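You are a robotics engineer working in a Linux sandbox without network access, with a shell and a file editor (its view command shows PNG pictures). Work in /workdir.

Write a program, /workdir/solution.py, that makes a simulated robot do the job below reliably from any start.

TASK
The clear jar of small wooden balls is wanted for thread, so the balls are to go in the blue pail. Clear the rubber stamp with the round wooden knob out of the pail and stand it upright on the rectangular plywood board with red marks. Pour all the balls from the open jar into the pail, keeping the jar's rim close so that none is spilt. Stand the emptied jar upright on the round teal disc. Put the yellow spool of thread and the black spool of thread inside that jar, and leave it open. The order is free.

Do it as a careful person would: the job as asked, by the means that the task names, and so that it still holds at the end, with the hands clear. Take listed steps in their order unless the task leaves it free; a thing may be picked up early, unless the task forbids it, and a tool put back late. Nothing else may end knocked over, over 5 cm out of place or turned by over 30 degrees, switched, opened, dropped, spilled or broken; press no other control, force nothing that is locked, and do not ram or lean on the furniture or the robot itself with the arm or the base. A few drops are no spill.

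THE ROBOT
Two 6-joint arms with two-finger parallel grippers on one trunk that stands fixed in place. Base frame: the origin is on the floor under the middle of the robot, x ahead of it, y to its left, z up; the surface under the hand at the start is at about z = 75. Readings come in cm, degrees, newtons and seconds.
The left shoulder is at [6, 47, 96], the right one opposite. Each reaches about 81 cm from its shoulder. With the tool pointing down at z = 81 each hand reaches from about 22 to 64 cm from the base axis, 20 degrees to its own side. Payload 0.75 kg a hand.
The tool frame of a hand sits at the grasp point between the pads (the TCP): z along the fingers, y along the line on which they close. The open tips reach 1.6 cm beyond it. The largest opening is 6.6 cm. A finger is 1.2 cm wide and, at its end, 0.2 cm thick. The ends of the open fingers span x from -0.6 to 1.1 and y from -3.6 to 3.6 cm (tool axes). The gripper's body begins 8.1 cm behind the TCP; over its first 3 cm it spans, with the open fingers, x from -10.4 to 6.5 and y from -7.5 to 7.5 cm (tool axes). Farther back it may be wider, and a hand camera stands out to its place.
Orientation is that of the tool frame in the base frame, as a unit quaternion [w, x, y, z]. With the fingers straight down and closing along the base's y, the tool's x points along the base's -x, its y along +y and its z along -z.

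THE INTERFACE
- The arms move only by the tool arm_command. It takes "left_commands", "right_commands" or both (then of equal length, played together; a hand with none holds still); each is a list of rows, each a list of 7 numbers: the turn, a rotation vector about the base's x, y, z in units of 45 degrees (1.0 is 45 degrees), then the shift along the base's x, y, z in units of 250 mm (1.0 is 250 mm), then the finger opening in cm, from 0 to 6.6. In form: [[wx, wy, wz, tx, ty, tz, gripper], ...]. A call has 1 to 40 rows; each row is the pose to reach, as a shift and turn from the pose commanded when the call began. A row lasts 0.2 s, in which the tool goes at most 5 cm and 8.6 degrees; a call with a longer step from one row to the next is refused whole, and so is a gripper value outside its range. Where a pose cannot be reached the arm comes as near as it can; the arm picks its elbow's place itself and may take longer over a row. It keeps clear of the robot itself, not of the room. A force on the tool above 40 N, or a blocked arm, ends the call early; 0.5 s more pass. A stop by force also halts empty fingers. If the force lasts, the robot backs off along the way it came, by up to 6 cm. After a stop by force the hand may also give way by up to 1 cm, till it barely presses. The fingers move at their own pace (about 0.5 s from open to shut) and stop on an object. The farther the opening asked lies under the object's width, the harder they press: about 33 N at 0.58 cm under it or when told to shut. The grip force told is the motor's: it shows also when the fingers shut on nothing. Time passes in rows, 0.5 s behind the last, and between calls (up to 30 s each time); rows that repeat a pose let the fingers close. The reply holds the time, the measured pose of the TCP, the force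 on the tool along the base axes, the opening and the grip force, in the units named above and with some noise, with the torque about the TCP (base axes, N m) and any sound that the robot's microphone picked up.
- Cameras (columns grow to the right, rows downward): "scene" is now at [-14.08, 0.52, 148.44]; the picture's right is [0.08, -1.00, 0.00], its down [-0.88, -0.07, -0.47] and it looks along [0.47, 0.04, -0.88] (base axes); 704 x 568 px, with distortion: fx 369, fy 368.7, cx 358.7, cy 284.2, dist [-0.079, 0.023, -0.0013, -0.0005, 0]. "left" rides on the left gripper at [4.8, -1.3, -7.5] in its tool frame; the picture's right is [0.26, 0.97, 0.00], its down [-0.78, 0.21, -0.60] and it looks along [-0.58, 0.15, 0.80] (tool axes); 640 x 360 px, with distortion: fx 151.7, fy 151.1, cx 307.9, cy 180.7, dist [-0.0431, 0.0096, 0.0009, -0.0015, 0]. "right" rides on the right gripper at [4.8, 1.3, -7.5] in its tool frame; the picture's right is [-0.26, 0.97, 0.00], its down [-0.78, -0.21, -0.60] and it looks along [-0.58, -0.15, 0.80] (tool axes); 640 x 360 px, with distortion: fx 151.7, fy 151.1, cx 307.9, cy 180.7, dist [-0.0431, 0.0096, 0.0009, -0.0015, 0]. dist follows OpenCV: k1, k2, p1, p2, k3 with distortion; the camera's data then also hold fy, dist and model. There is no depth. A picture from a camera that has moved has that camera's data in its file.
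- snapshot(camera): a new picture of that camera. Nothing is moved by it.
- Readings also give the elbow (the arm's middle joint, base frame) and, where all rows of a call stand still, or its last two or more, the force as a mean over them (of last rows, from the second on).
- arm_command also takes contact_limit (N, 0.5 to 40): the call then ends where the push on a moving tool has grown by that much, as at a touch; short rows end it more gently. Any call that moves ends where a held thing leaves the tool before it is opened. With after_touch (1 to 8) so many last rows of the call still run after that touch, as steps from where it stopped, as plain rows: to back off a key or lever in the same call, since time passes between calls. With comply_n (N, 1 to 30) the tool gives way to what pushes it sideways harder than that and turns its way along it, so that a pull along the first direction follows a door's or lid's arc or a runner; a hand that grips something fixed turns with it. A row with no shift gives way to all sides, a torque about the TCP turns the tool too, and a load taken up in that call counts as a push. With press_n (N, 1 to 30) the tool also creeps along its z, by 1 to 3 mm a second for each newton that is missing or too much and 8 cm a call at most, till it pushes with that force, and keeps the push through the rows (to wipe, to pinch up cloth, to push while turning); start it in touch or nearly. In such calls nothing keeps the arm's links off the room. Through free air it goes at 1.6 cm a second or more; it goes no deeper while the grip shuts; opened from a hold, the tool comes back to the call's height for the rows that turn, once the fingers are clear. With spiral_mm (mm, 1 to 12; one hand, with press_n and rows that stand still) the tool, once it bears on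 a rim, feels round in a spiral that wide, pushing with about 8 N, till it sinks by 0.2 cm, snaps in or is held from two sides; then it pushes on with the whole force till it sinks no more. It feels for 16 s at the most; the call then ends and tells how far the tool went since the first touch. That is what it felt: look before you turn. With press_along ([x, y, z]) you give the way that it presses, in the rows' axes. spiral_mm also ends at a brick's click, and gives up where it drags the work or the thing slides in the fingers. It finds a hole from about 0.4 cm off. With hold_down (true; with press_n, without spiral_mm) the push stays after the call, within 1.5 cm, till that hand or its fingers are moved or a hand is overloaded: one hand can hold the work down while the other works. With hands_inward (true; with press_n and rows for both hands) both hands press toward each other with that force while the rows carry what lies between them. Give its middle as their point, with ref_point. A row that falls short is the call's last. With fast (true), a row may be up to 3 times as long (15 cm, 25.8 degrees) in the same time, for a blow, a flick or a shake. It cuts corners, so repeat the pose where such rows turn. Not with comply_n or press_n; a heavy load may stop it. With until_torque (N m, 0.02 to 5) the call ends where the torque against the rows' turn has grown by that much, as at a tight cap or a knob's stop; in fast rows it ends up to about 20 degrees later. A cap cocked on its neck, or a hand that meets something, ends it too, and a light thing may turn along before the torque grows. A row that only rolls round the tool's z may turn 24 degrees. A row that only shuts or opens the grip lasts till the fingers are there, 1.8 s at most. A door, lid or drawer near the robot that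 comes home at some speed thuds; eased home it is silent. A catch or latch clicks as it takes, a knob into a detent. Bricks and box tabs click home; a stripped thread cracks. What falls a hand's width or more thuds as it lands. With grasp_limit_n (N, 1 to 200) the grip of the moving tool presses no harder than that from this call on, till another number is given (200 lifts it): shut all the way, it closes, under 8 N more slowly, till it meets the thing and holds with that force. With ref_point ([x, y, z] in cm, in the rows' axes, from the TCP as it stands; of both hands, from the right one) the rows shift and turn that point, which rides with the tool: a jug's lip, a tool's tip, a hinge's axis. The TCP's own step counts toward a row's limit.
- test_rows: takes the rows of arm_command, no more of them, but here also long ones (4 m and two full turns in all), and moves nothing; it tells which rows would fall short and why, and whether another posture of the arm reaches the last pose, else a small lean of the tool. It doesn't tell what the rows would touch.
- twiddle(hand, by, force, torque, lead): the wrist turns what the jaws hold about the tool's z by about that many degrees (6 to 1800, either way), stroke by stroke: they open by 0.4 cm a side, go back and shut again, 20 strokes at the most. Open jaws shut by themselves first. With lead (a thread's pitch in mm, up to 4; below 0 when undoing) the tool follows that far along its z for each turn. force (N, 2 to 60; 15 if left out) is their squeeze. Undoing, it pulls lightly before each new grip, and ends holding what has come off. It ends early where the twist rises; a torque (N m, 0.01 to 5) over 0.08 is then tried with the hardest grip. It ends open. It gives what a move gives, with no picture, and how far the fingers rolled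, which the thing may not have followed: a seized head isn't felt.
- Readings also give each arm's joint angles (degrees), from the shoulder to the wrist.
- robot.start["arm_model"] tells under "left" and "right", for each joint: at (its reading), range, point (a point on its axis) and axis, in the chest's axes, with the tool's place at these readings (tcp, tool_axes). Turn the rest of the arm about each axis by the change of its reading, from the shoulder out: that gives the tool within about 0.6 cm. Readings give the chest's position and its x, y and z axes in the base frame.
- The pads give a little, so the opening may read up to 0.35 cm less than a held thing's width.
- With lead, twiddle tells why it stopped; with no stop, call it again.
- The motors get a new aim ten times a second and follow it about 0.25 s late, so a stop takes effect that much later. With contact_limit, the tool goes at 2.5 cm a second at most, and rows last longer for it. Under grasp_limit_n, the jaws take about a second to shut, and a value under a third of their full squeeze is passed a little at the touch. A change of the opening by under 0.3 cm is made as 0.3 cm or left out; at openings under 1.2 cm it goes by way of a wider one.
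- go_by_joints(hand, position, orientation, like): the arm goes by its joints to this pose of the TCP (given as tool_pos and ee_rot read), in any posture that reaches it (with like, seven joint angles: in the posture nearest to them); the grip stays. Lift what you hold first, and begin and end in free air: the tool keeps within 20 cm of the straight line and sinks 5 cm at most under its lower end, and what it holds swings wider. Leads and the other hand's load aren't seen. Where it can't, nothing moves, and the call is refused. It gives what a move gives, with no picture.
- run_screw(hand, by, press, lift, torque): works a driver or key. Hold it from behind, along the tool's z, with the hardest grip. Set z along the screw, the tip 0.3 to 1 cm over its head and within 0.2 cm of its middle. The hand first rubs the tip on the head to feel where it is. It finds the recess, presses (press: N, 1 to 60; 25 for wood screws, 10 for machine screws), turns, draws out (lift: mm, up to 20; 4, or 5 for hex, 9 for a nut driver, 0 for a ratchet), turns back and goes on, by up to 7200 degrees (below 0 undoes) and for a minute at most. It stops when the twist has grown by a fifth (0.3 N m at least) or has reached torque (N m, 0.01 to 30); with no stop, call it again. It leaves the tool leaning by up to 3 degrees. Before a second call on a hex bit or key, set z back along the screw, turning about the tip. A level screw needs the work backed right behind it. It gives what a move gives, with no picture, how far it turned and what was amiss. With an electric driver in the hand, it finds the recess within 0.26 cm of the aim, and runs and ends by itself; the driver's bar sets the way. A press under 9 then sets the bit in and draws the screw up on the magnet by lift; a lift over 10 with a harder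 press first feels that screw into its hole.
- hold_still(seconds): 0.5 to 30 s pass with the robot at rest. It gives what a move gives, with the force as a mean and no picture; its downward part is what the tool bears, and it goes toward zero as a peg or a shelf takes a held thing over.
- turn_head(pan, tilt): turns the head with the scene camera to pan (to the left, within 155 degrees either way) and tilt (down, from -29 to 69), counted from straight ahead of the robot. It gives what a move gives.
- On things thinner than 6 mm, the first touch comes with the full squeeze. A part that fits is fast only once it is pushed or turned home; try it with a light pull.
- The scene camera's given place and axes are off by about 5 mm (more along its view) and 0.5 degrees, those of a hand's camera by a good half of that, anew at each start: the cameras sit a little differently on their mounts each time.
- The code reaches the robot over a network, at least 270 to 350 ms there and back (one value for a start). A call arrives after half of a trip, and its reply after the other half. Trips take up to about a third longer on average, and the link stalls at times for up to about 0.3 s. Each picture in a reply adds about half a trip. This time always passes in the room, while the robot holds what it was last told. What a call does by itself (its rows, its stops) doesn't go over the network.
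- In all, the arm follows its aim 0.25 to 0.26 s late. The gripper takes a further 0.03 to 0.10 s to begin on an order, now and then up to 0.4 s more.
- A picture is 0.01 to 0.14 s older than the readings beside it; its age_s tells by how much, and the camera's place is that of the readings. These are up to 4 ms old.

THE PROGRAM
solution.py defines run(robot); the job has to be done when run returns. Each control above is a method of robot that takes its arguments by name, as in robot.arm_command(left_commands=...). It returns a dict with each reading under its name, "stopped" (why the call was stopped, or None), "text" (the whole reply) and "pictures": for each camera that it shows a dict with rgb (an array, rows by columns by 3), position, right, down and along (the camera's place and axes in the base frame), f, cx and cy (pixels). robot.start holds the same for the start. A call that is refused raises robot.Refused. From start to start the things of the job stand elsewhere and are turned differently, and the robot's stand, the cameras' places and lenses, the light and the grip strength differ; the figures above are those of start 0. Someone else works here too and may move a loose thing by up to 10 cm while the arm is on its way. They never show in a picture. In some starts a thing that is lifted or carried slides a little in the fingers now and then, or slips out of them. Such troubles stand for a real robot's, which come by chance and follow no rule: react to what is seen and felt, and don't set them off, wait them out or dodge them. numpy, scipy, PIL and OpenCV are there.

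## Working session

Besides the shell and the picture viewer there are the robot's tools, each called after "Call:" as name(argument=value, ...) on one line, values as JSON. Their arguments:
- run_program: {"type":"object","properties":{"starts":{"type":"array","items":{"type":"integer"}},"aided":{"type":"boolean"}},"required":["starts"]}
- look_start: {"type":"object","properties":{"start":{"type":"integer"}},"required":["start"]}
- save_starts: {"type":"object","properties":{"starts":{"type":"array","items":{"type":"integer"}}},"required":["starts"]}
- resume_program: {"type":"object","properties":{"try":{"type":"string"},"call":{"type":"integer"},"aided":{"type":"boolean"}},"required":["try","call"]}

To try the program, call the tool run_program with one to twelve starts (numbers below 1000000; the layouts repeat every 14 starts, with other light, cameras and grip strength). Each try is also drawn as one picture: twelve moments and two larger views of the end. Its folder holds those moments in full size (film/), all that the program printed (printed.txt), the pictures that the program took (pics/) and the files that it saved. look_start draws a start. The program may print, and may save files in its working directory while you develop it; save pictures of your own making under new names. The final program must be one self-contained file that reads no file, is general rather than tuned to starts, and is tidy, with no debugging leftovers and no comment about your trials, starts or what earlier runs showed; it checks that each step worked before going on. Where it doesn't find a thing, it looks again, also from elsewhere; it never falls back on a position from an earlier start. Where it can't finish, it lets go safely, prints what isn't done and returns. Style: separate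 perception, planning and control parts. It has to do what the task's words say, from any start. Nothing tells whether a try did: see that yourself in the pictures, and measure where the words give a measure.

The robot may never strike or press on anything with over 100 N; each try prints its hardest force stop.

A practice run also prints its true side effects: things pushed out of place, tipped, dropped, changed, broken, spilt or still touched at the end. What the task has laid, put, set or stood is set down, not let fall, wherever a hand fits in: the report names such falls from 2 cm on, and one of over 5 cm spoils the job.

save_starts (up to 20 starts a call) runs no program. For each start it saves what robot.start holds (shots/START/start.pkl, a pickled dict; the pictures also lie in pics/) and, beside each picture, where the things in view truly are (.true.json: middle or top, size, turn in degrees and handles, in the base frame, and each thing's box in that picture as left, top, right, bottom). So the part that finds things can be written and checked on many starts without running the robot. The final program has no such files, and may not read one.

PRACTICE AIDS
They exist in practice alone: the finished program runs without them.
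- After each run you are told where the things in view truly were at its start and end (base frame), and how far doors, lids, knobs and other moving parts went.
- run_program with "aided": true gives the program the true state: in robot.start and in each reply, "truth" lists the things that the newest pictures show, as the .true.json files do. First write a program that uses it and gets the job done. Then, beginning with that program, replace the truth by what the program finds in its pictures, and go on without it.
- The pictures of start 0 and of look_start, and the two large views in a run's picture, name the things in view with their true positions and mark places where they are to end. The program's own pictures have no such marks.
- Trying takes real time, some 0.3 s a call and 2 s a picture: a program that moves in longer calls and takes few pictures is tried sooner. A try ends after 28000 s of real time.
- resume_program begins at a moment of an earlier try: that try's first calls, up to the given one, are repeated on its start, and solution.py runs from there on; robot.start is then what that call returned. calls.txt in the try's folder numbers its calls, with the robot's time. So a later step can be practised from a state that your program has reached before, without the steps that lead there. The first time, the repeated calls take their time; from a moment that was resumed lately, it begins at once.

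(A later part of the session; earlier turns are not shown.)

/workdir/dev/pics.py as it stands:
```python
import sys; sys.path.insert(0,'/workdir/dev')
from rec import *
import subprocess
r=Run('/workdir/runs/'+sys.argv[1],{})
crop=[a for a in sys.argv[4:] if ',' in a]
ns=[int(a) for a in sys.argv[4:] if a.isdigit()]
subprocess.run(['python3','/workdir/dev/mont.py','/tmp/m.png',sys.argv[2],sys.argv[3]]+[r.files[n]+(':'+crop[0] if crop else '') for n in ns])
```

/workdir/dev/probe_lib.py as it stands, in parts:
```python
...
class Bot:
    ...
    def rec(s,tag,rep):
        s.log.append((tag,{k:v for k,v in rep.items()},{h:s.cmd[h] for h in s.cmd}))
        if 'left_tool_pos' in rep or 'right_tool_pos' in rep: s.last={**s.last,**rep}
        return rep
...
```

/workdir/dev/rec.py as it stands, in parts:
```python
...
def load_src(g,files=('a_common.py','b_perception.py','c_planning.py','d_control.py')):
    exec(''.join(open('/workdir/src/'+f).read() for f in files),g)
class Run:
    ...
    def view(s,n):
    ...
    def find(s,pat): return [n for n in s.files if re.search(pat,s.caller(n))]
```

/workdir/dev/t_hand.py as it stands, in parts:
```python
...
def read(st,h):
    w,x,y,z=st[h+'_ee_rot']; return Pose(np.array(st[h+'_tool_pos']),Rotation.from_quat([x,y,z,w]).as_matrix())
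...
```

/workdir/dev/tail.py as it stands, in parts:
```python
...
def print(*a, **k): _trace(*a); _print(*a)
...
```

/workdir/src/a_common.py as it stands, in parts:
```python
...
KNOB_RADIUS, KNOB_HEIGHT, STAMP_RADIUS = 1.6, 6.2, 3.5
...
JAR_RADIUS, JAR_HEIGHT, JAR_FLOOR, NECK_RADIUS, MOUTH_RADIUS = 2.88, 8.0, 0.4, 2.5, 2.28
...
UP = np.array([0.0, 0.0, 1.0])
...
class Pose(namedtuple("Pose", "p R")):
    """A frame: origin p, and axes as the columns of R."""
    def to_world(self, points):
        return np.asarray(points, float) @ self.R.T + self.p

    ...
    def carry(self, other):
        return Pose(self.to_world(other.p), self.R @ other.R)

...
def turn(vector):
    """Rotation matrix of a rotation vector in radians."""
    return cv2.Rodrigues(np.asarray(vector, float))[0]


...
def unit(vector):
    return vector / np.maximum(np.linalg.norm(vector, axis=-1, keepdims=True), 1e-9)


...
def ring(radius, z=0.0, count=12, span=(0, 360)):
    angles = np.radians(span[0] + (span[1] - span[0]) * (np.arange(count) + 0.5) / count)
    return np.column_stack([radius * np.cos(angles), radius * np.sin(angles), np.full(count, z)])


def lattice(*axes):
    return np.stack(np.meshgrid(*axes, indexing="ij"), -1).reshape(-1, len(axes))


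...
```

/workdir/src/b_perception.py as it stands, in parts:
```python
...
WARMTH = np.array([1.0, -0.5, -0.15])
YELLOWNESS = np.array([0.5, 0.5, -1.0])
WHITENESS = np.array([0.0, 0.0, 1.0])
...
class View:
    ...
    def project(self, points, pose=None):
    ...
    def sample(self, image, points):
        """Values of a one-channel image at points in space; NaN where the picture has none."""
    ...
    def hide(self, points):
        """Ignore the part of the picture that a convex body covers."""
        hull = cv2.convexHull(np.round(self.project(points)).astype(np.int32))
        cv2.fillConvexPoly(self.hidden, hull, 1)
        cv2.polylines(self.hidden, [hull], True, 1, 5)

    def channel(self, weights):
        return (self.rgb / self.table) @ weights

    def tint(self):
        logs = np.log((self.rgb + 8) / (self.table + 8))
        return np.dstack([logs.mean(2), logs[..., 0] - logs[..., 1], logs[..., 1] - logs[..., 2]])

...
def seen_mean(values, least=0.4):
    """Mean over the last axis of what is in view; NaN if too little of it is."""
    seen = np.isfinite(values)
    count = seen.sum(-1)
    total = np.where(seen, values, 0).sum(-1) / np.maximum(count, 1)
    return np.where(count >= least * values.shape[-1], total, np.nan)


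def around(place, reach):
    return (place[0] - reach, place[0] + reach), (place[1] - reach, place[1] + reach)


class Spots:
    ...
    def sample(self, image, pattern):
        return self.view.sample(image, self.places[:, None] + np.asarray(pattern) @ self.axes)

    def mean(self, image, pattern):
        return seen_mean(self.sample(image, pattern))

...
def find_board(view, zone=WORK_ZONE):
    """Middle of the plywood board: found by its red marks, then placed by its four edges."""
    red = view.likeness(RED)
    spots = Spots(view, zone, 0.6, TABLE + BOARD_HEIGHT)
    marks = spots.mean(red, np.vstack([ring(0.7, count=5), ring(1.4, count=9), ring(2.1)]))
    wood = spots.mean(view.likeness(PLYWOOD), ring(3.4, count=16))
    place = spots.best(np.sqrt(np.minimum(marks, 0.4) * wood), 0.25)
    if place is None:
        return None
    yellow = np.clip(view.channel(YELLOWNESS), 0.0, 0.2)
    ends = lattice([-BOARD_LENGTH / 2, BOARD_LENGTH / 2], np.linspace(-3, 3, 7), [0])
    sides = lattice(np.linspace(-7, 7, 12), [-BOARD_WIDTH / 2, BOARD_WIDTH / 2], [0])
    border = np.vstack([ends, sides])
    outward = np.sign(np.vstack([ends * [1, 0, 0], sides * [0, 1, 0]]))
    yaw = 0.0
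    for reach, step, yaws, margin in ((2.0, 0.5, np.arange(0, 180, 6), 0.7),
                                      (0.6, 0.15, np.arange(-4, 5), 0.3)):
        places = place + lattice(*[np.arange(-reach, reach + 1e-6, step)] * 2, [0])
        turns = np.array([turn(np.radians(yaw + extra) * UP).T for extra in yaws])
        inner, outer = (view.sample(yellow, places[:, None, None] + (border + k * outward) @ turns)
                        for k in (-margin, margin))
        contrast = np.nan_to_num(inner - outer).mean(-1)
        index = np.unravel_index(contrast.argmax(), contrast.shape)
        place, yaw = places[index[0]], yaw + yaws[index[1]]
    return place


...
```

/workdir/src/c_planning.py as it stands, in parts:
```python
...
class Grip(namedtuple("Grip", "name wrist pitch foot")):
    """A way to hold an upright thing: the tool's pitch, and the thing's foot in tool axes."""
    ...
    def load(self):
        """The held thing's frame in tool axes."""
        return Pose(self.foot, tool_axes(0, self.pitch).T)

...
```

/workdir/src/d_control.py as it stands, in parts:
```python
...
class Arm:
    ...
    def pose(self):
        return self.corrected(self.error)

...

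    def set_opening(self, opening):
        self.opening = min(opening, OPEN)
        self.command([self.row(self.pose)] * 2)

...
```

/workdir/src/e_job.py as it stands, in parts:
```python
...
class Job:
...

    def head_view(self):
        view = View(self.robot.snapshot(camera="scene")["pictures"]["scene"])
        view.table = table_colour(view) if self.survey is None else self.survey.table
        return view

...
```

View /tmp/m3.png

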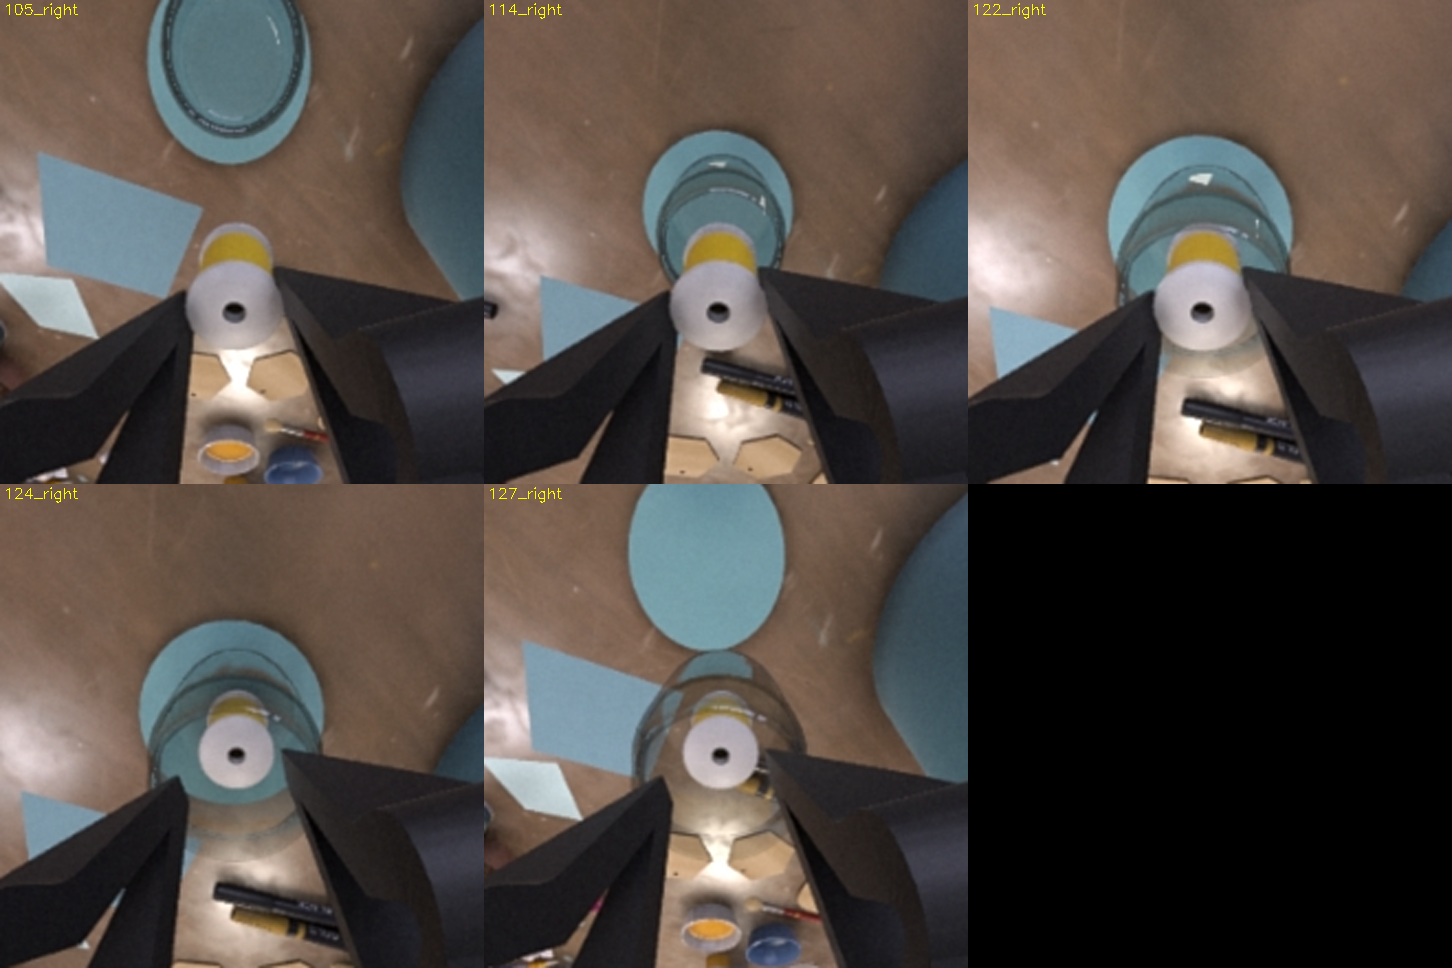

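```bash
cd /workdir && cat > /tmp/t2.py <<'E'
import sys,time; sys.path.insert(0,'/workdir/dev')
from rec import *
load_src(globals())
import cv2
np.set_printoptions(precision=2,suppress=True)
JAR_SHOULDER=6.3
def find_clear_jar(view, foot, reach):
    """Foot of the standing jar, by its outline: the glass darkens what lies behind it."""
    brightness = cv2.GaussianBlur(view.tint()[..., 0], (0, 0), 0.5)
    body = np.vstack([ring(JAR_RADIUS, z, 60) for z in np.linspace(0.1, JAR_SHOULDER, 16)] + [ring(NECK_RADIUS, JAR_HEIGHT, 60)])
    for step in (0.25, 0.06):
        sight = unit(foot + 4 * UP - view.pose.p)
        first = unit(np.cross(sight, [0.6, 0.8, 0.0]))
        plane = np.array([first, np.cross(sight, first)])
        rays = foot + body - view.pose.p
        flat = (rays @ plane.T) / (rays @ sight)[:, None]
        hull = cv2.convexHull(flat.astype(np.float32), returnPoints=False).ravel()
        corners = body[np.r_[hull, hull[0]]]; fl = flat[np.r_[hull, hull[0]]]
        length = np.r_[0, np.cumsum(np.linalg.norm(np.diff(fl, axis=0), axis=1))]
        at = np.linspace(0, length[-1], 64, endpoint=False)
        outline = np.column_stack([np.interp(at, length, corners[:, k]) for k in range(3)])
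        f2 = np.column_stack([np.interp(at, length, fl[:, k]) for k in range(2)])
        t = unit(np.roll(f2, -1, 0) - np.roll(f2, 1, 0))
        normal = np.column_stack([t[:, 1], -t[:, 0]]) @ plane
        places = foot + lattice(*[np.arange(-reach, reach + 1e-6, step)] * 2, [0])
        inner, outer = (view.sample(brightness, places[:, None] + outline + k * normal) for k in (-0.15, 0.15))
        score = np.nan_to_num(np.clip(outer - inner, -0.1, 0.2)).mean(1)
        foot, reach = places[score.argmax()], 0.3
    view.score = score.max(); view.outline=foot+outline
    return foot
ims=[]
for run,ns,foot in (('008_start3',(86,94,101,106),(45.9,-16.97)),('008_start5',(85,94,106,121,131,142),(50.85,-10.2)),('007_start2',(111,114,119,122),None)):
  r=Run('/workdir/runs/'+run,globals())
  if foot is None: foot=(34.5,-10)
  ns=list(ns)+r.find('stand_jar/look')[-1:]
  for n in ns:
    v=r.view(n)
    if v.held:
        v.hide(v.tool.to_world(Grip(*v.held).outline()))
    p=np.array([*foot,75.5])
    t=time.time(); q=find_clear_jar(v,p,2.5); 
    print(run,n,round(v.score,3),q,q-p, round(time.time()-t,2),end=' | false: ')
    im=v.rgb.astype(np.uint8)[...,::-1].copy()
    c=v.project(p+4*UP); x0=int(np.clip(c[0]-90,0,460)); y0=int(np.clip(c[1]-90,0,180))
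    im=cv2.resize(im[y0:y0+180,x0:x0+180],None,fx=2,fy=2,interpolation=cv2.INTER_CUBIC)
    for u in v.project(v.outline):
        if abs(u).max()<2000: cv2.circle(im,(int((u[0]-x0+.5)*2),int((u[1]-y0+.5)*2)),1,(0,0,255),-1)
    cv2.putText(im,f'{run} {n}',(5,15),0,0.5,(0,255,255),1)
    ims.append(im)
    for d in ((7,0,0),(0,7,0),(-7,0,0),(0,-7,0)):
        find_clear_jar(v,p+d,2.5); print(round(v.score,3),end=' ')
    print()
while len(ims)%5: ims.append(ims[0]*0)
cv2.imwrite('/tmp/m.png',cv2.resize(np.vstack([np.hstack(ims[i:i+5]) for i in range(0,len(ims),5)]),None,fx=.8,fy=.8,interpolation=cv2.INTER_AREA))
E
python3 /tmp/t2.py
```

```text
008_start3 86 0.163 [ 45.84 -16.97  75.5 ] [-0.06  0.    0.  ] 0.02 | false: 0.025 0.037 0.021 0.027 
008_start3 94 0.122 [ 45.78 -16.97  75.5 ] [-0.12  0.    0.  ] 0.01 | false: 0.03 0.029 0.025 0.028 
008_start3 101 0.109 [ 45.84 -17.03  75.5 ] [-0.06 -0.06  0.  ] 0.01 | false: 0.016 0.022 0.019 0.031 
008_start3 106 0.023 [ 48.34 -15.28  75.5 ] [2.44 1.69 0.  ] 0.01 | false: 0.075 0.035 0.018 0.028 
008_start3 73 0.176 [ 46.58 -16.91  75.5 ] [0.68 0.06 0.  ] 0.01 | false: 0.094 0.046 0.033 0.039 
008_start5 85 0.139 [ 50.91 -10.2   75.5 ] [0.06 0.   0.  ] 0.01 | false: 0.022 0.038 0.021 0.028 
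008_start5 94 0.141 [ 51.29 -10.26  75.5 ] [ 0.44 -0.06  0.  ] 0.01 | false: 0.022 0.024 0.016 0.052 
008_start5 106 0.175 [50.6  -9.83 75.5 ] [-0.25  0.37  0.  ] 0.01 | false: 0.029 0.036 0.022 0.027 
008_start5 121 0.153 [ 50.97 -10.01  75.5 ] [0.12 0.19 0.  ] 0.01 | false: 0.018 0.037 0.03 0.025 
008_start5 131 0.117 [ 50.85 -10.01  75.5 ] [0.   0.19 0.  ] 0.01 | false: 0.015 0.038 0.038 0.038 
008_start5 142 0.176 [50.72 -9.76 75.5 ] [-0.13  0.44  0.  ] 0.01 | false: 0.04 0.037 0.022 0.024 
008_start5 69 0.128 [ 51.66 -10.51  75.5 ] [ 0.81 -0.31  0.  ] 0.01 | false: 0.086 0.033 0.044 0.046 
007_start2 111 0.188 [34.38 -9.69 75.5 ] [-0.12  0.31  0.  ] 0.01 | false: 0.024 0.059 0.046 0.015 
007_start2 114 0.1 [34.31 -9.88 75.5 ] [-0.19  0.12  0.  ] 0.01 | false: 0.011 0.015 0.076 0.028 
007_start2 119 0.099 [ 34.31 -10.25  75.5 ] [-0.19 -0.25  0.  ] 0.01 | false: 0.012 0.014 0.071 0.028 
007_start2 122 0.113 [ 34.25 -10.31  75.5 ] [-0.25 -0.31  0.  ] 0.01 | false: 0.008 0.012 0.061 0.025 
007_start2 92 0.149 [ 34.75 -10.31  75.5 ] [ 0.25 -0.31  0.  ] 0.01 | false: 0.052 0.066 0.077 0.055 
```

View /tmp/m.png

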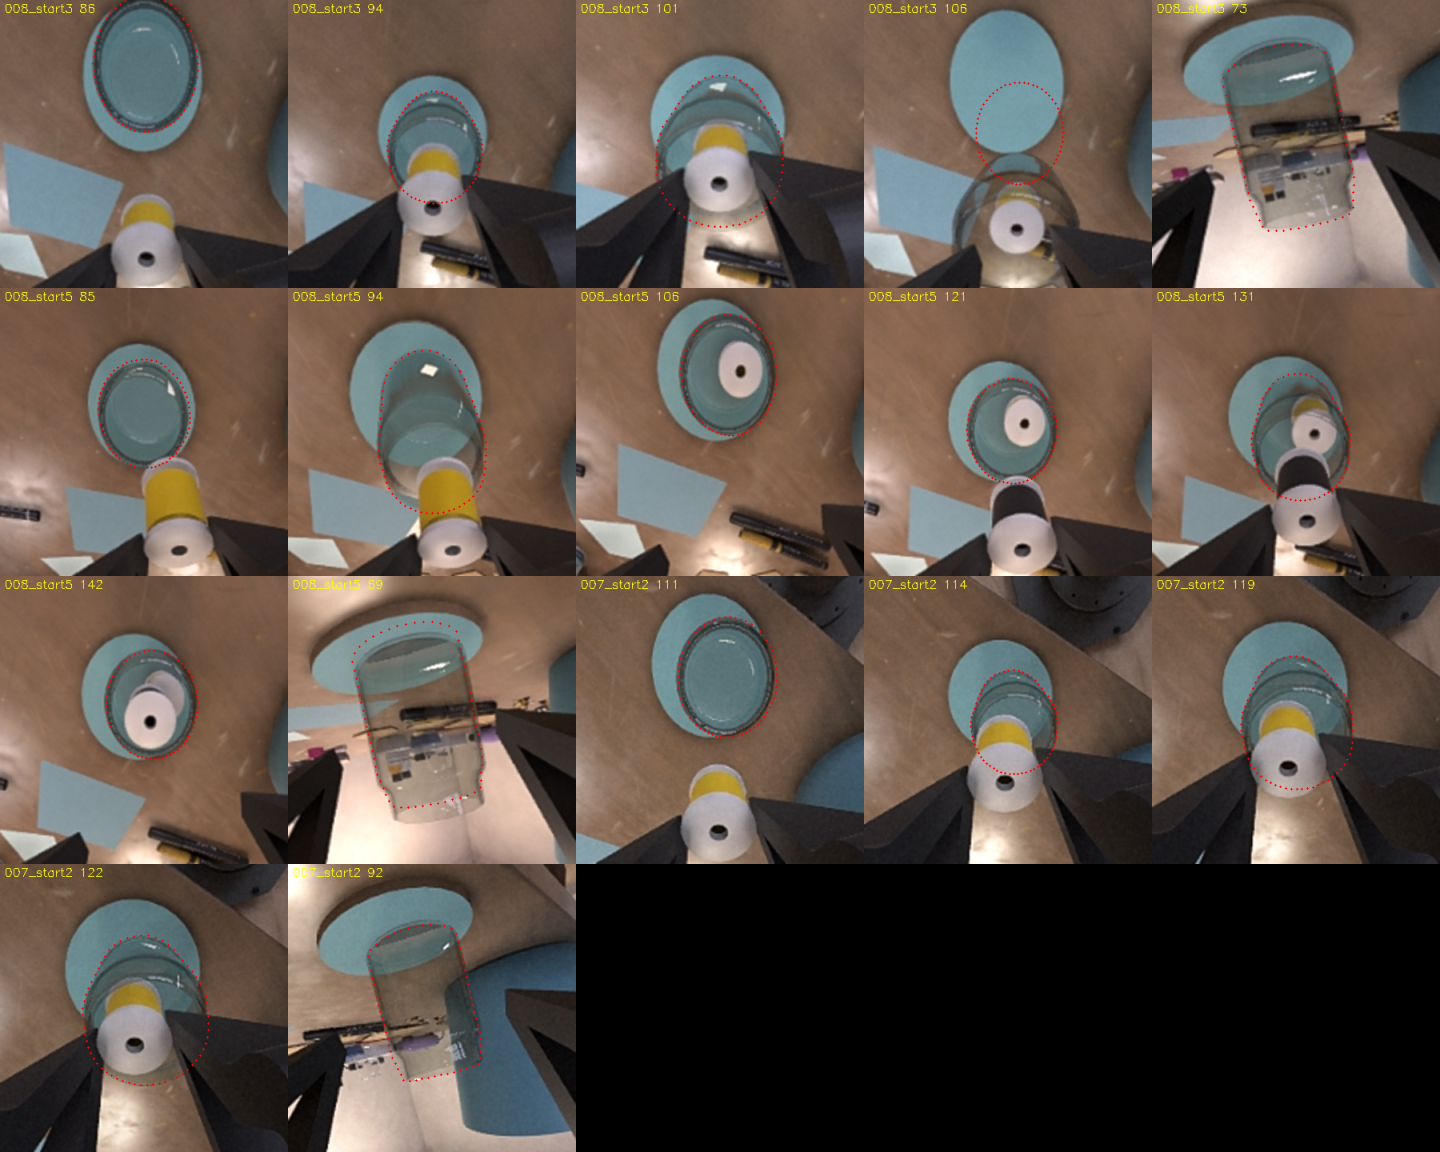

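```bash
cd /workdir && cat > /tmp/t3.py <<'E'
import sys,time; sys.path.insert(0,'/workdir/dev')
from rec import *
load_src(globals())
import cv2
np.set_printoptions(precision=2,suppress=True)
ims=[]
for run in ('008_start1','008_start3','008_start4','008_start5'):
  r=Run('/workdir/runs/'+run,globals())
  for n in r.find('stand_stamp/look'):
    v=r.view(n)
    im=v.rgb.astype(np.uint8)[...,::-1].copy()[:240,140:500]
    cv2.putText(im,f'{run} {n}',(5,15),0,0.5,(0,255,255),1)
    ims.append(im)
  for n in r.find('head_view')[:2]:
    v=r.view(n); b=find_board(v); c=v.project(b); x0,y0=int(c[0]-45),int(c[1]-35)
    ims.append(cv2.resize(v.rgb.astype(np.uint8)[y0:y0+60,x0:x0+90,::-1],None,fx=4,fy=4,interpolation=cv2.INTER_CUBIC))
cv2.imwrite('/tmp/m.png',np.vstack([np.hstack(ims[i:i+4]) for i in range(0,len(ims),4)]))
E
python3 /tmp/t3.py; grep -h "board" runs/008*/printed.txt | grep -v things
```

```text
   . board [43.7 34.8 75.6] 0.5435764781272661 [42.5  34.95 75.6 ]
   . board [38.45 22.25 75.6 ] 0.5142789939453216 [37.4 22.  75.6]
   . board [33.8 40.5 75.6] 0.5711291801849029 [35.3  40.65 75.6 ]
   . board [48.  35.6 75.6] 0.5339303891228594 [47.9 35.4 75.6]
```

View /tmp/m.png

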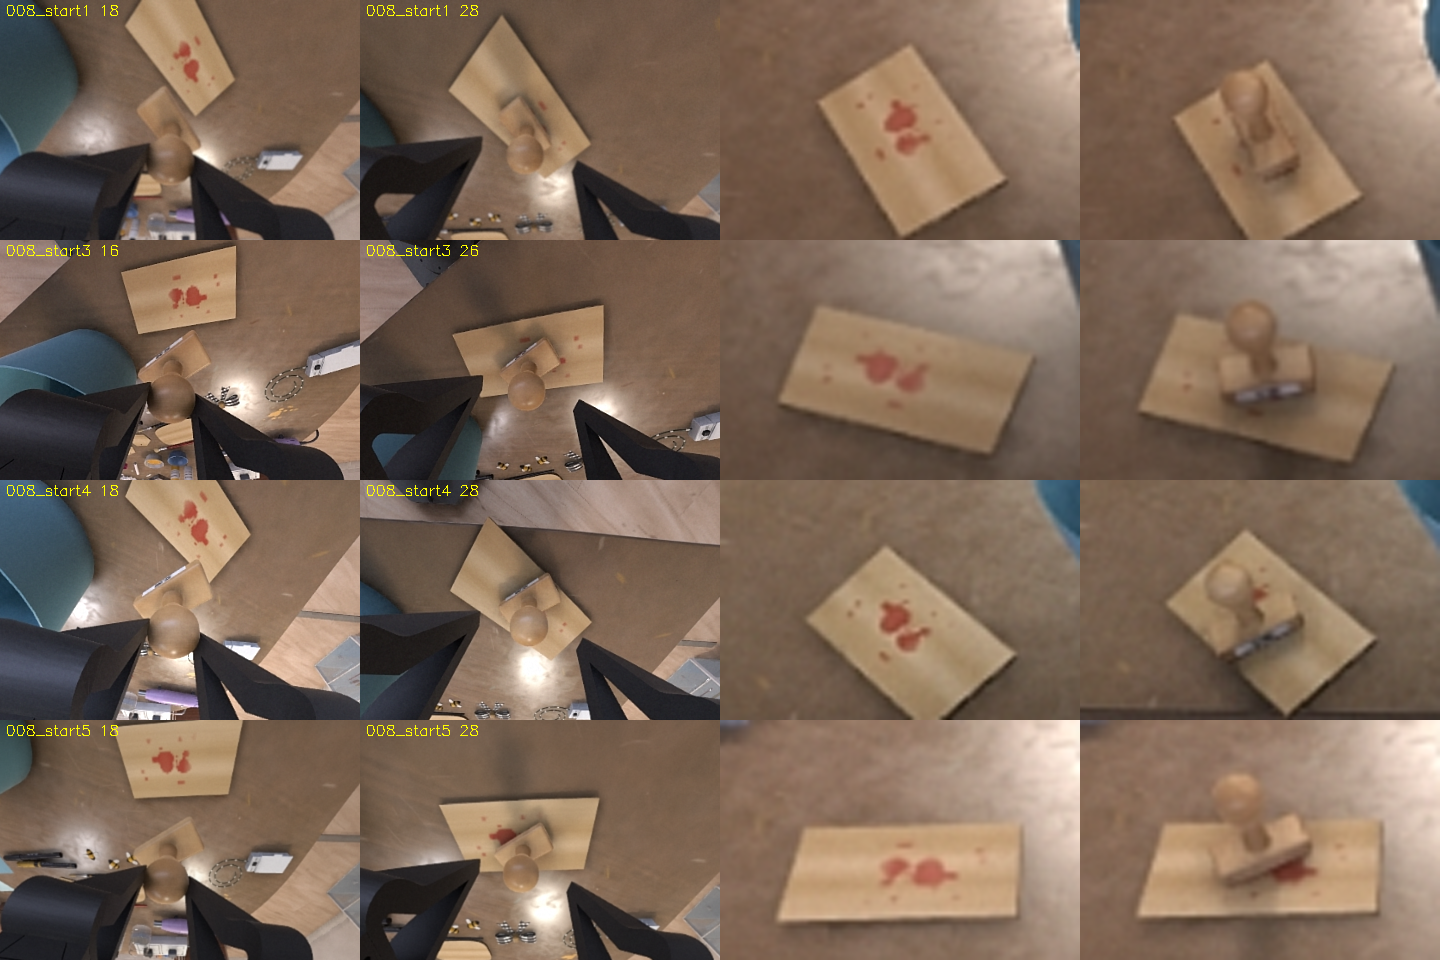

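```bash
cd /workdir && python3 - <<'E'
import json,glob
for s in (1,3,4,5):
    f=glob.glob(f'shots/{s}/pics/*scene*.true.json')[0]
    d=json.load(open(f))
    d=d if isinstance(d,list) else d.get('things',d)
    for t in d:
        if any(k in str(t.get('name')) for k in ('plywood','stamp','teal')): print(s,t)
E
cat dev/t_scene.py
```

```text
1 {'name': 'price stamp', 'centre': [41.7, 8.9, 79.3], 'size': [6.2, 3.2, 7.8], 'yaw': 4.0, 'tilt': 0, 'foot_top_z': [75.4, 83.2], 'box': [350, 247, 361, 255]}
1 {'name': 'plywood offcut', 'centre': [43.2, 33.9, 75.3], 'size': [16.0, 8.0, 0.6], 'yaw': 38.0, 'tilt': 0, 'foot_top_z': [75.0, 75.6], 'box': [252, 231, 296, 279]}
1 {'name': 'teal wooden round', 'centre': [45.5, -8.3, 75.2], 'size': [9.0, 9.0, 0.5], 'yaw': -1.0, 'tilt': 0, 'foot_top_z': [75.0, 75.5], 'box': [401, 251, 432, 276]}
3 {'name': 'price stamp', 'centre': [42.0, 2.0, 79.3], 'size': [6.2, 3.2, 7.8], 'yaw': -90.0, 'tilt': 0, 'foot_top_z': [75.4, 83.2], 'box': [334, 261, 346, 272]}
3 {'name': 'plywood offcut', 'centre': [37.7, 22.4, 75.3], 'size': [16.0, 8.0, 0.6], 'yaw': 75.0, 'tilt': 0, 'foot_top_z': [75.0, 75.6], 'box': [234, 282, 298, 317]}
3 {'name': 'teal wooden round', 'centre': [46.0, -16.7, 75.2], 'size': [9.0, 9.0, 0.5], 'yaw': -176.0, 'tilt': 0, 'foot_top_z': [75.0, 75.5], 'box': [391, 255, 423, 282]}
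4 {'name': 'price stamp', 'centre': [39.2, 17.2, 79.3], 'size': [6.2, 3.2, 7.8], 'yaw': -85.0, 'tilt': 0, 'foot_top_z': [75.4, 83.2], 'box': [354, 250, 365, 259]}
4 {'name': 'plywood offcut', 'centre': [35.0, 40.4, 75.3], 'size': [16.0, 8.0, 0.6], 'yaw': 52.0, 'tilt': 0, 'foot_top_z': [75.0, 75.6], 'box': [262, 241, 308, 287]}
4 {'name': 'teal wooden round', 'centre': [43.2, -6.6, 75.2], 'size': [9.0, 9.0, 0.5], 'yaw': 88.0, 'tilt': 0, 'foot_top_z': [75.0, 75.5], 'box': [424, 263, 454, 289]}
5 {'name': 'price stamp', 'centre': [40.6, 7.9, 79.3], 'size': [6.2, 3.2, 7.8], 'yaw': 88.0, 'tilt': 0, 'foot_top_z': [75.4, 83.2], 'box': [305, 293, 318, 305]}
5 {'name': 'plywood offcut', 'centre': [46.5, 35.1, 75.3], 'size': [16.0, 8.0, 0.6], 'yaw': -88.0, 'tilt': 0, 'foot_top_z': [75.0, 75.6], 'box': [179, 286, 241, 315]}
5 {'name': 'teal wooden round', 'centre': [50.9, -10.2, 75.2], 'size': [9.0, 9.0, 0.5], 'yaw': -27.0, 'tilt': 0, 'foot_top_z': [75.0, 75.5], 'box': [365, 268, 398, 294]}
import json,pickle,sys,time,collections
exec(open('src/a_common.py').read()+open('src/b_perception.py').read())
np.set_printoptions(suppress=True,linewidth=200,precision=2)
E=collections.defaultdict(list);S=collections.defaultdict(list);TT=collections.defaultdict(float)
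N=int(sys.argv[1]) if len(sys.argv)>1 else 60
for s in range(N):
    st=pickle.load(open(f'shots/{s}/start.pkl','rb')); T=json.load(open(f'shots/{s}/pics/000_scene.true.json'))['things']
    v=View(st['pictures']['scene']); v.table=table_colour(v)
    e0=None
    for n,tn,f in [('disc','teal wooden round',find_disc),('pail','slop pail',find_pail),('board','plywood offcut',find_board),('jar','craft ball jar',find_full_jar),('yellow','thread spool',lambda v:find_spool(v,'yellow')),('black','thread spool',lambda v:find_spool(v,'black'))]:
        t=time.time(); p=f(v); TT[n]+=time.time()-t; S[n].append(v.score)
        if p is None: print(s,n,'None',v.score); continue
        e=min([(p-t['centre'])[:2] for t in T if t['name']==tn],key=np.linalg.norm)
        if e0 is None: e0=e
        elif np.linalg.norm(e-e0)>1.2: print(s,n,'off',e-e0,v.score)
        E[n].append(e if n=='disc' else e-e0)
for n in E: print(n,'mean',np.mean(E[n],0),'sd',np.std(E[n],0),'max',np.abs(E[n]).max(0),'score',np.percentile(S[n],[0,10,50,100]),'t %.2f'%(TT[n]/N))
```

```bash
cd /workdir && sed -i 's/        place, yaw = places\[index\[0\]\], yaw + yaws\[index\[1\]\]/        place, yaw = places[index[0]], yaw + yaws[index[1]]\n        view.debug = place + border @ turns[index[1]], yellow, contrast.max()/' src/b_perception.py && cat > /tmp/t3.py <<'E'
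import sys,time; sys.path.insert(0,'/workdir/dev')
from rec import *
load_src(globals())
import cv2
np.set_printoptions(precision=2,suppress=True)
ims=[]
for run in ('008_start1','008_start3','008_start4','008_start5'):
  r=Run('/workdir/runs/'+run,globals())
  v=r.view(r.find('head_view')[0]); b=find_board(v); c=v.project(b); x0,y0=int(c[0]-45),int(c[1]-30)
  for im in (v.rgb.astype(np.uint8)[...,::-1], cv2.cvtColor((v.debug[1]*1275).astype(np.uint8),cv2.COLOR_GRAY2BGR)):
    im=cv2.resize(im[y0:y0+60,x0:x0+90],None,fx=4,fy=4,interpolation=cv2.INTER_CUBIC)
    for u in v.project(v.debug[0]): cv2.circle(im,(int((u[0]-x0+.5)*4),int((u[1]-y0+.5)*4)),1,(0,0,255),-1)
    ims.append(im)
  print(run,b,v.debug[2])
  v=r.view(r.find('stand_stamp/look')[0]); b=find_board(v,around(b,3)); print(b,v.debug[2])
  for im in (v.rgb.astype(np.uint8)[...,::-1], cv2.cvtColor((v.debug[1]*1275).astype(np.uint8),cv2.COLOR_GRAY2BGR)):
    im=cv2.resize(im[:120,230:410],None,fx=2,fy=2,interpolation=cv2.INTER_CUBIC)
    for u in v.project(v.debug[0]): cv2.circle(im,(int((u[0]-230+.5)*2),int((u[1]+.5)*2)),1,(0,0,255),-1)
    ims.append(im)
cv2.imwrite('/tmp/m.png',np.vstack([np.hstack(ims[i:i+4]) for i in range(0,len(ims),4)]))
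E
python3 /tmp/t3.py
```

```text
008_start1 [42.5  34.95 75.6 ] 0.050444394
[43.7 34.8 75.6] 0.036244474
008_start3 [37.4 22.  75.6] 0.06494517
[38.45 22.25 75.6 ] 0.0656948
008_start4 [35.3  40.65 75.6 ] 0.042526282
[33.8 40.5 75.6] 0.020106787
008_start5 [47.9 35.4 75.6] 0.06302216
[48.  35.6 75.6] 0.05842285
```

View /tmp/m.png

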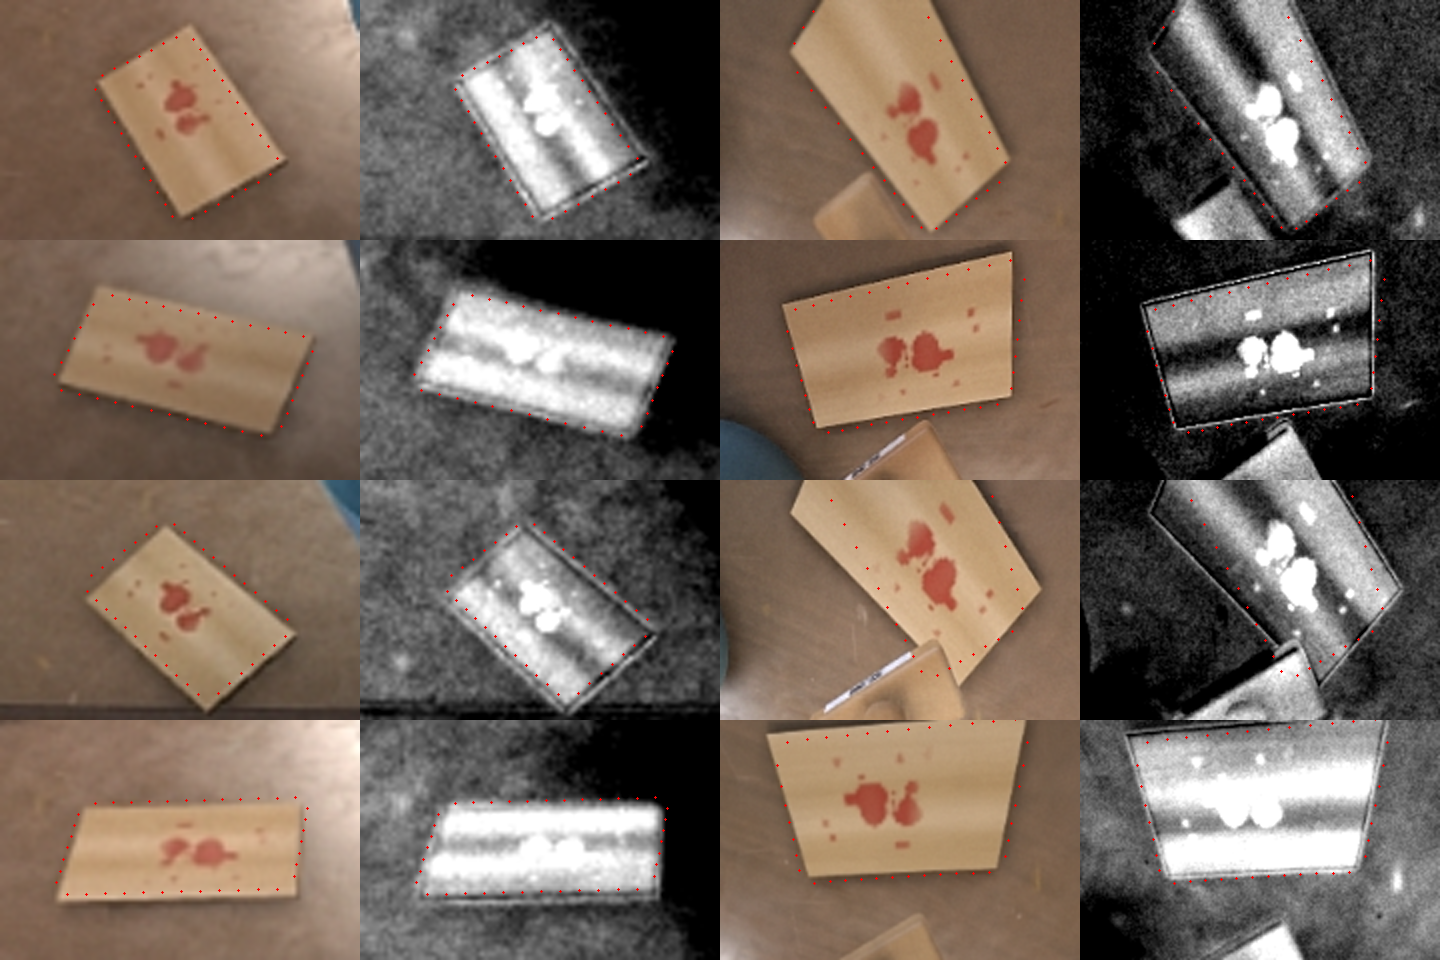

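```bash
cd /workdir && python3 - <<'E'
s=open('src/b_perception.py').read()
s=s.replace("YELLOWNESS = np.array([0.5, 0.5, -1.0])","YELLOWNESS = np.array([0.5, 0.5, -0.6])")
s=s.replace("    yellow = np.clip(view.channel(YELLOWNESS), 0.0, 0.2)\n","    yellow = view.channel(YELLOWNESS)\n")
s=s.replace("contrast = np.nan_to_num(inner - outer).mean(-1)","contrast = np.nan_to_num(np.clip(inner - outer, -0.2, 0.2)).mean(-1)")
s=s.replace("place + border @ turns[index[1]], yellow, contrast.max()","place + border @ turns[index[1]], np.clip(yellow/5,0,.2), contrast.max()")
open('src/b_perception.py','w').write(s)
E
python3 /tmp/t3.py; python3 dev/t_scene.py
```

```text
008_start1 [43.1 34.9 75.6] 0.16774602
[43.5 34.9 75.6] 0.14305092
008_start3 [37.85 22.15 75.6 ] 0.14444509
[38.1  22.25 75.6 ] 0.17418092
008_start4 [34.55 40.45 75.6 ] 0.16544709
[34.65 40.25 75.6 ] 0.10587663
008_start5 [47.3 35.1 75.6] 0.15119798
[47.8  35.45 75.6 ] 0.1366793
1 jar off [-1.26  0.03] 0.6491287764260254
4 jar off [-1.25  0.61] 0.6513548128793744
5 jar off [-1.03  0.62] 0.7357330053697799
15 jar off [-0.94  0.78] 0.6428353486885215
19 jar off [-1.14  0.8 ] 0.670272861206104
32 jar off [-1.27  0.64] 0.6911449858051013
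46 jar off [-1.14  0.47] 0.7486199096711311
47 jar off [-1.22  0.63] 0.6536078569406061
disc mean [0.36 0.07] sd [0.57 0.57] max [1.85 1.44] score [0.79 0.87 0.93 0.98] t 0.08
pail mean [ 0.2  -0.06] sd [0.19 0.25] max [0.94 0.94] score [0.92 0.96 0.97 1.  ] t 0.05
board mean [-0.01  0.14] sd [0.29 0.31] max [0.72 1.11] score [0.48 0.55 0.6  0.62] t 0.09
jar mean [-0.6   0.25] sd [0.37 0.33] max [1.27 0.8 ] score [0.58 0.65 0.75 0.86] t 0.22
yellow mean [-0.18  0.01] sd [0.09 0.07] max [0.39 0.2 ] score [0.63 0.71 0.77 0.89] t 0.13
black mean [-0.16  0.01] sd [0.13 0.1 ] max [0.46 0.34] score [0.72 0.82 0.86 0.92] t 0.13
```

```bash
cd /workdir && cat > /tmp/t4.py <<'E'
import sys,time; sys.path.insert(0,'/workdir/dev')
from rec import *
load_src(globals())
import cv2
np.set_printoptions(precision=2,suppress=True)
def knob_outline(view, near, reach):
    tint = cv2.GaussianBlur(view.tint() * [1, 3, 3], (0, 0), 0.8)
    sight = unit(view.pose.p - near)
    first = unit(np.cross(sight, [0.8, 0.6, 0.0]))
    plane = np.array([first, np.cross(sight, first), sight])
    spokes = ring(1.0, count=40) @ plane
    tangents = np.cross(sight, spokes)
    span = np.arange(-reach, reach + 1e-6, 0.07)
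    centres = near + lattice(span, span, np.arange(-1.2,1.3,0.4)) @ plane
    rim = centres[:, None] + KNOB_RADIUS * spokes
    across, along = (np.sqrt(sum((view.sample(tint[..., k], rim + 0.1 * d) - view.sample(tint[..., k], rim - 0.1 * d)) ** 2 for k in range(3))) for d in (spokes, tangents))
    score = seen_mean(np.clip((across - 2*along) / (across + 0.03), -0.3, 1))
    i=np.nanargmax(np.nan_to_num(score,nan=-1))
    return score[i], centres[i]
for run in ('007_start2','008_start1','008_start3','008_start4','008_start5'):
  r=Run('/workdir/runs/'+run,globals())
  ns=r.find('stand_stamp/look')
  v0=r.view(ns[0]); g=Grip(*v0.held)
  # tool pose at release
  k=[i for i,l in enumerate(r.d['log']) if 'release' in l[3] or ('stand_stamp' in l[3] and 'set_opening' in l[3])][0]
  rep=r.d['log'][k-1][2]; w,x,y,z=rep['left_ee_rot']
  v=r.view([n for n in ns if n>k][0]); e=v.error
  tool=Pose(np.array(rep['left_tool_pos'])+e[3:], turn(e[:3])@Rotation.from_quat([x,y,z,w]).as_matrix())
  knob=tool.carry(g.load()).to_world(KNOB_HEIGHT*UP)
  t=time.time(); s,c=knob_outline(v,knob,0.7); print(run,round(s,2),c-knob,round(time.time()-t,2),[round(float(knob_outline(v,knob+d,0.7)[0]),2) for d in ring(2.5,0,8)], [round(float(knob_outline(v,knob+d,0.7)[0]),2) for d in ring(4.5,0,8)])
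E
python3 /tmp/t4.py
```

```text
Traceback (most recent call last):
  File "/tmp/t4.py", line 26, in <module>
    rep=r.d['log'][k-1][2]; w,x,y,z=rep['left_ee_rot']
                                    ~~~^^^^^^^^^^^^^^^
KeyError: 'left_ee_rot'
```

```bash
cd /workdir && sed -i "s/rep=r.d\['log'\]\[k-1\]\[2\]; w/rep=[l[2] for l in r.d['log'][:k] if 'left_ee_rot' in l[2]][-1]; w/" /tmp/t4.py && python3 /tmp/t4.py
```

```text
007_start2 0.54 [-0.44 -0.04  0.67] 0.11 [0.04, 0.03, -0.02, 0.19, 0.11, -0.02, 0.01, -0.01] [0.46, 0.14, -0.04, 0.1, -0.07, 0.01, -0.04, 0.17]
008_start1 0.46 [ 0.17 -0.08 -0.36] 0.1 [-0.02, 0.05, 0.03, 0.03, 0.13, 0.07, -0.1, -0.03] [0.25, 0.08, -0.02, -0.08, 0.08, 0.09, -0.01, -0.02]
008_start3 0.44 [ 0.09 -0.19 -0.37] 0.07 [0.02, 0.02, 0.02, 0.05, 0.01, 0.02, -0.0, -0.05] [-0.06, 0.12, 0.06, -0.03, 0.11, 0.05, 0.11, -0.04]
008_start4 0.45 [-0.36  0.27 -0.23] 0.1 [0.21, 0.08, 0.1, 0.04, 0.02, -0.09, 0.08, -0.05] [0.36, 0.05, -0.04, -0.09, 0.17, 0.03, 0.08, -0.07]
008_start5 0.59 [ 0.39 -0.1  -0.7 ] 0.1 [-0.06, 0.16, -0.02, 0.08, 0.14, 0.02, 0.0, -0.07] [0.41, 0.11, 0.12, -0.01, 0.06, -0.04, 0.01, 0.04]
```

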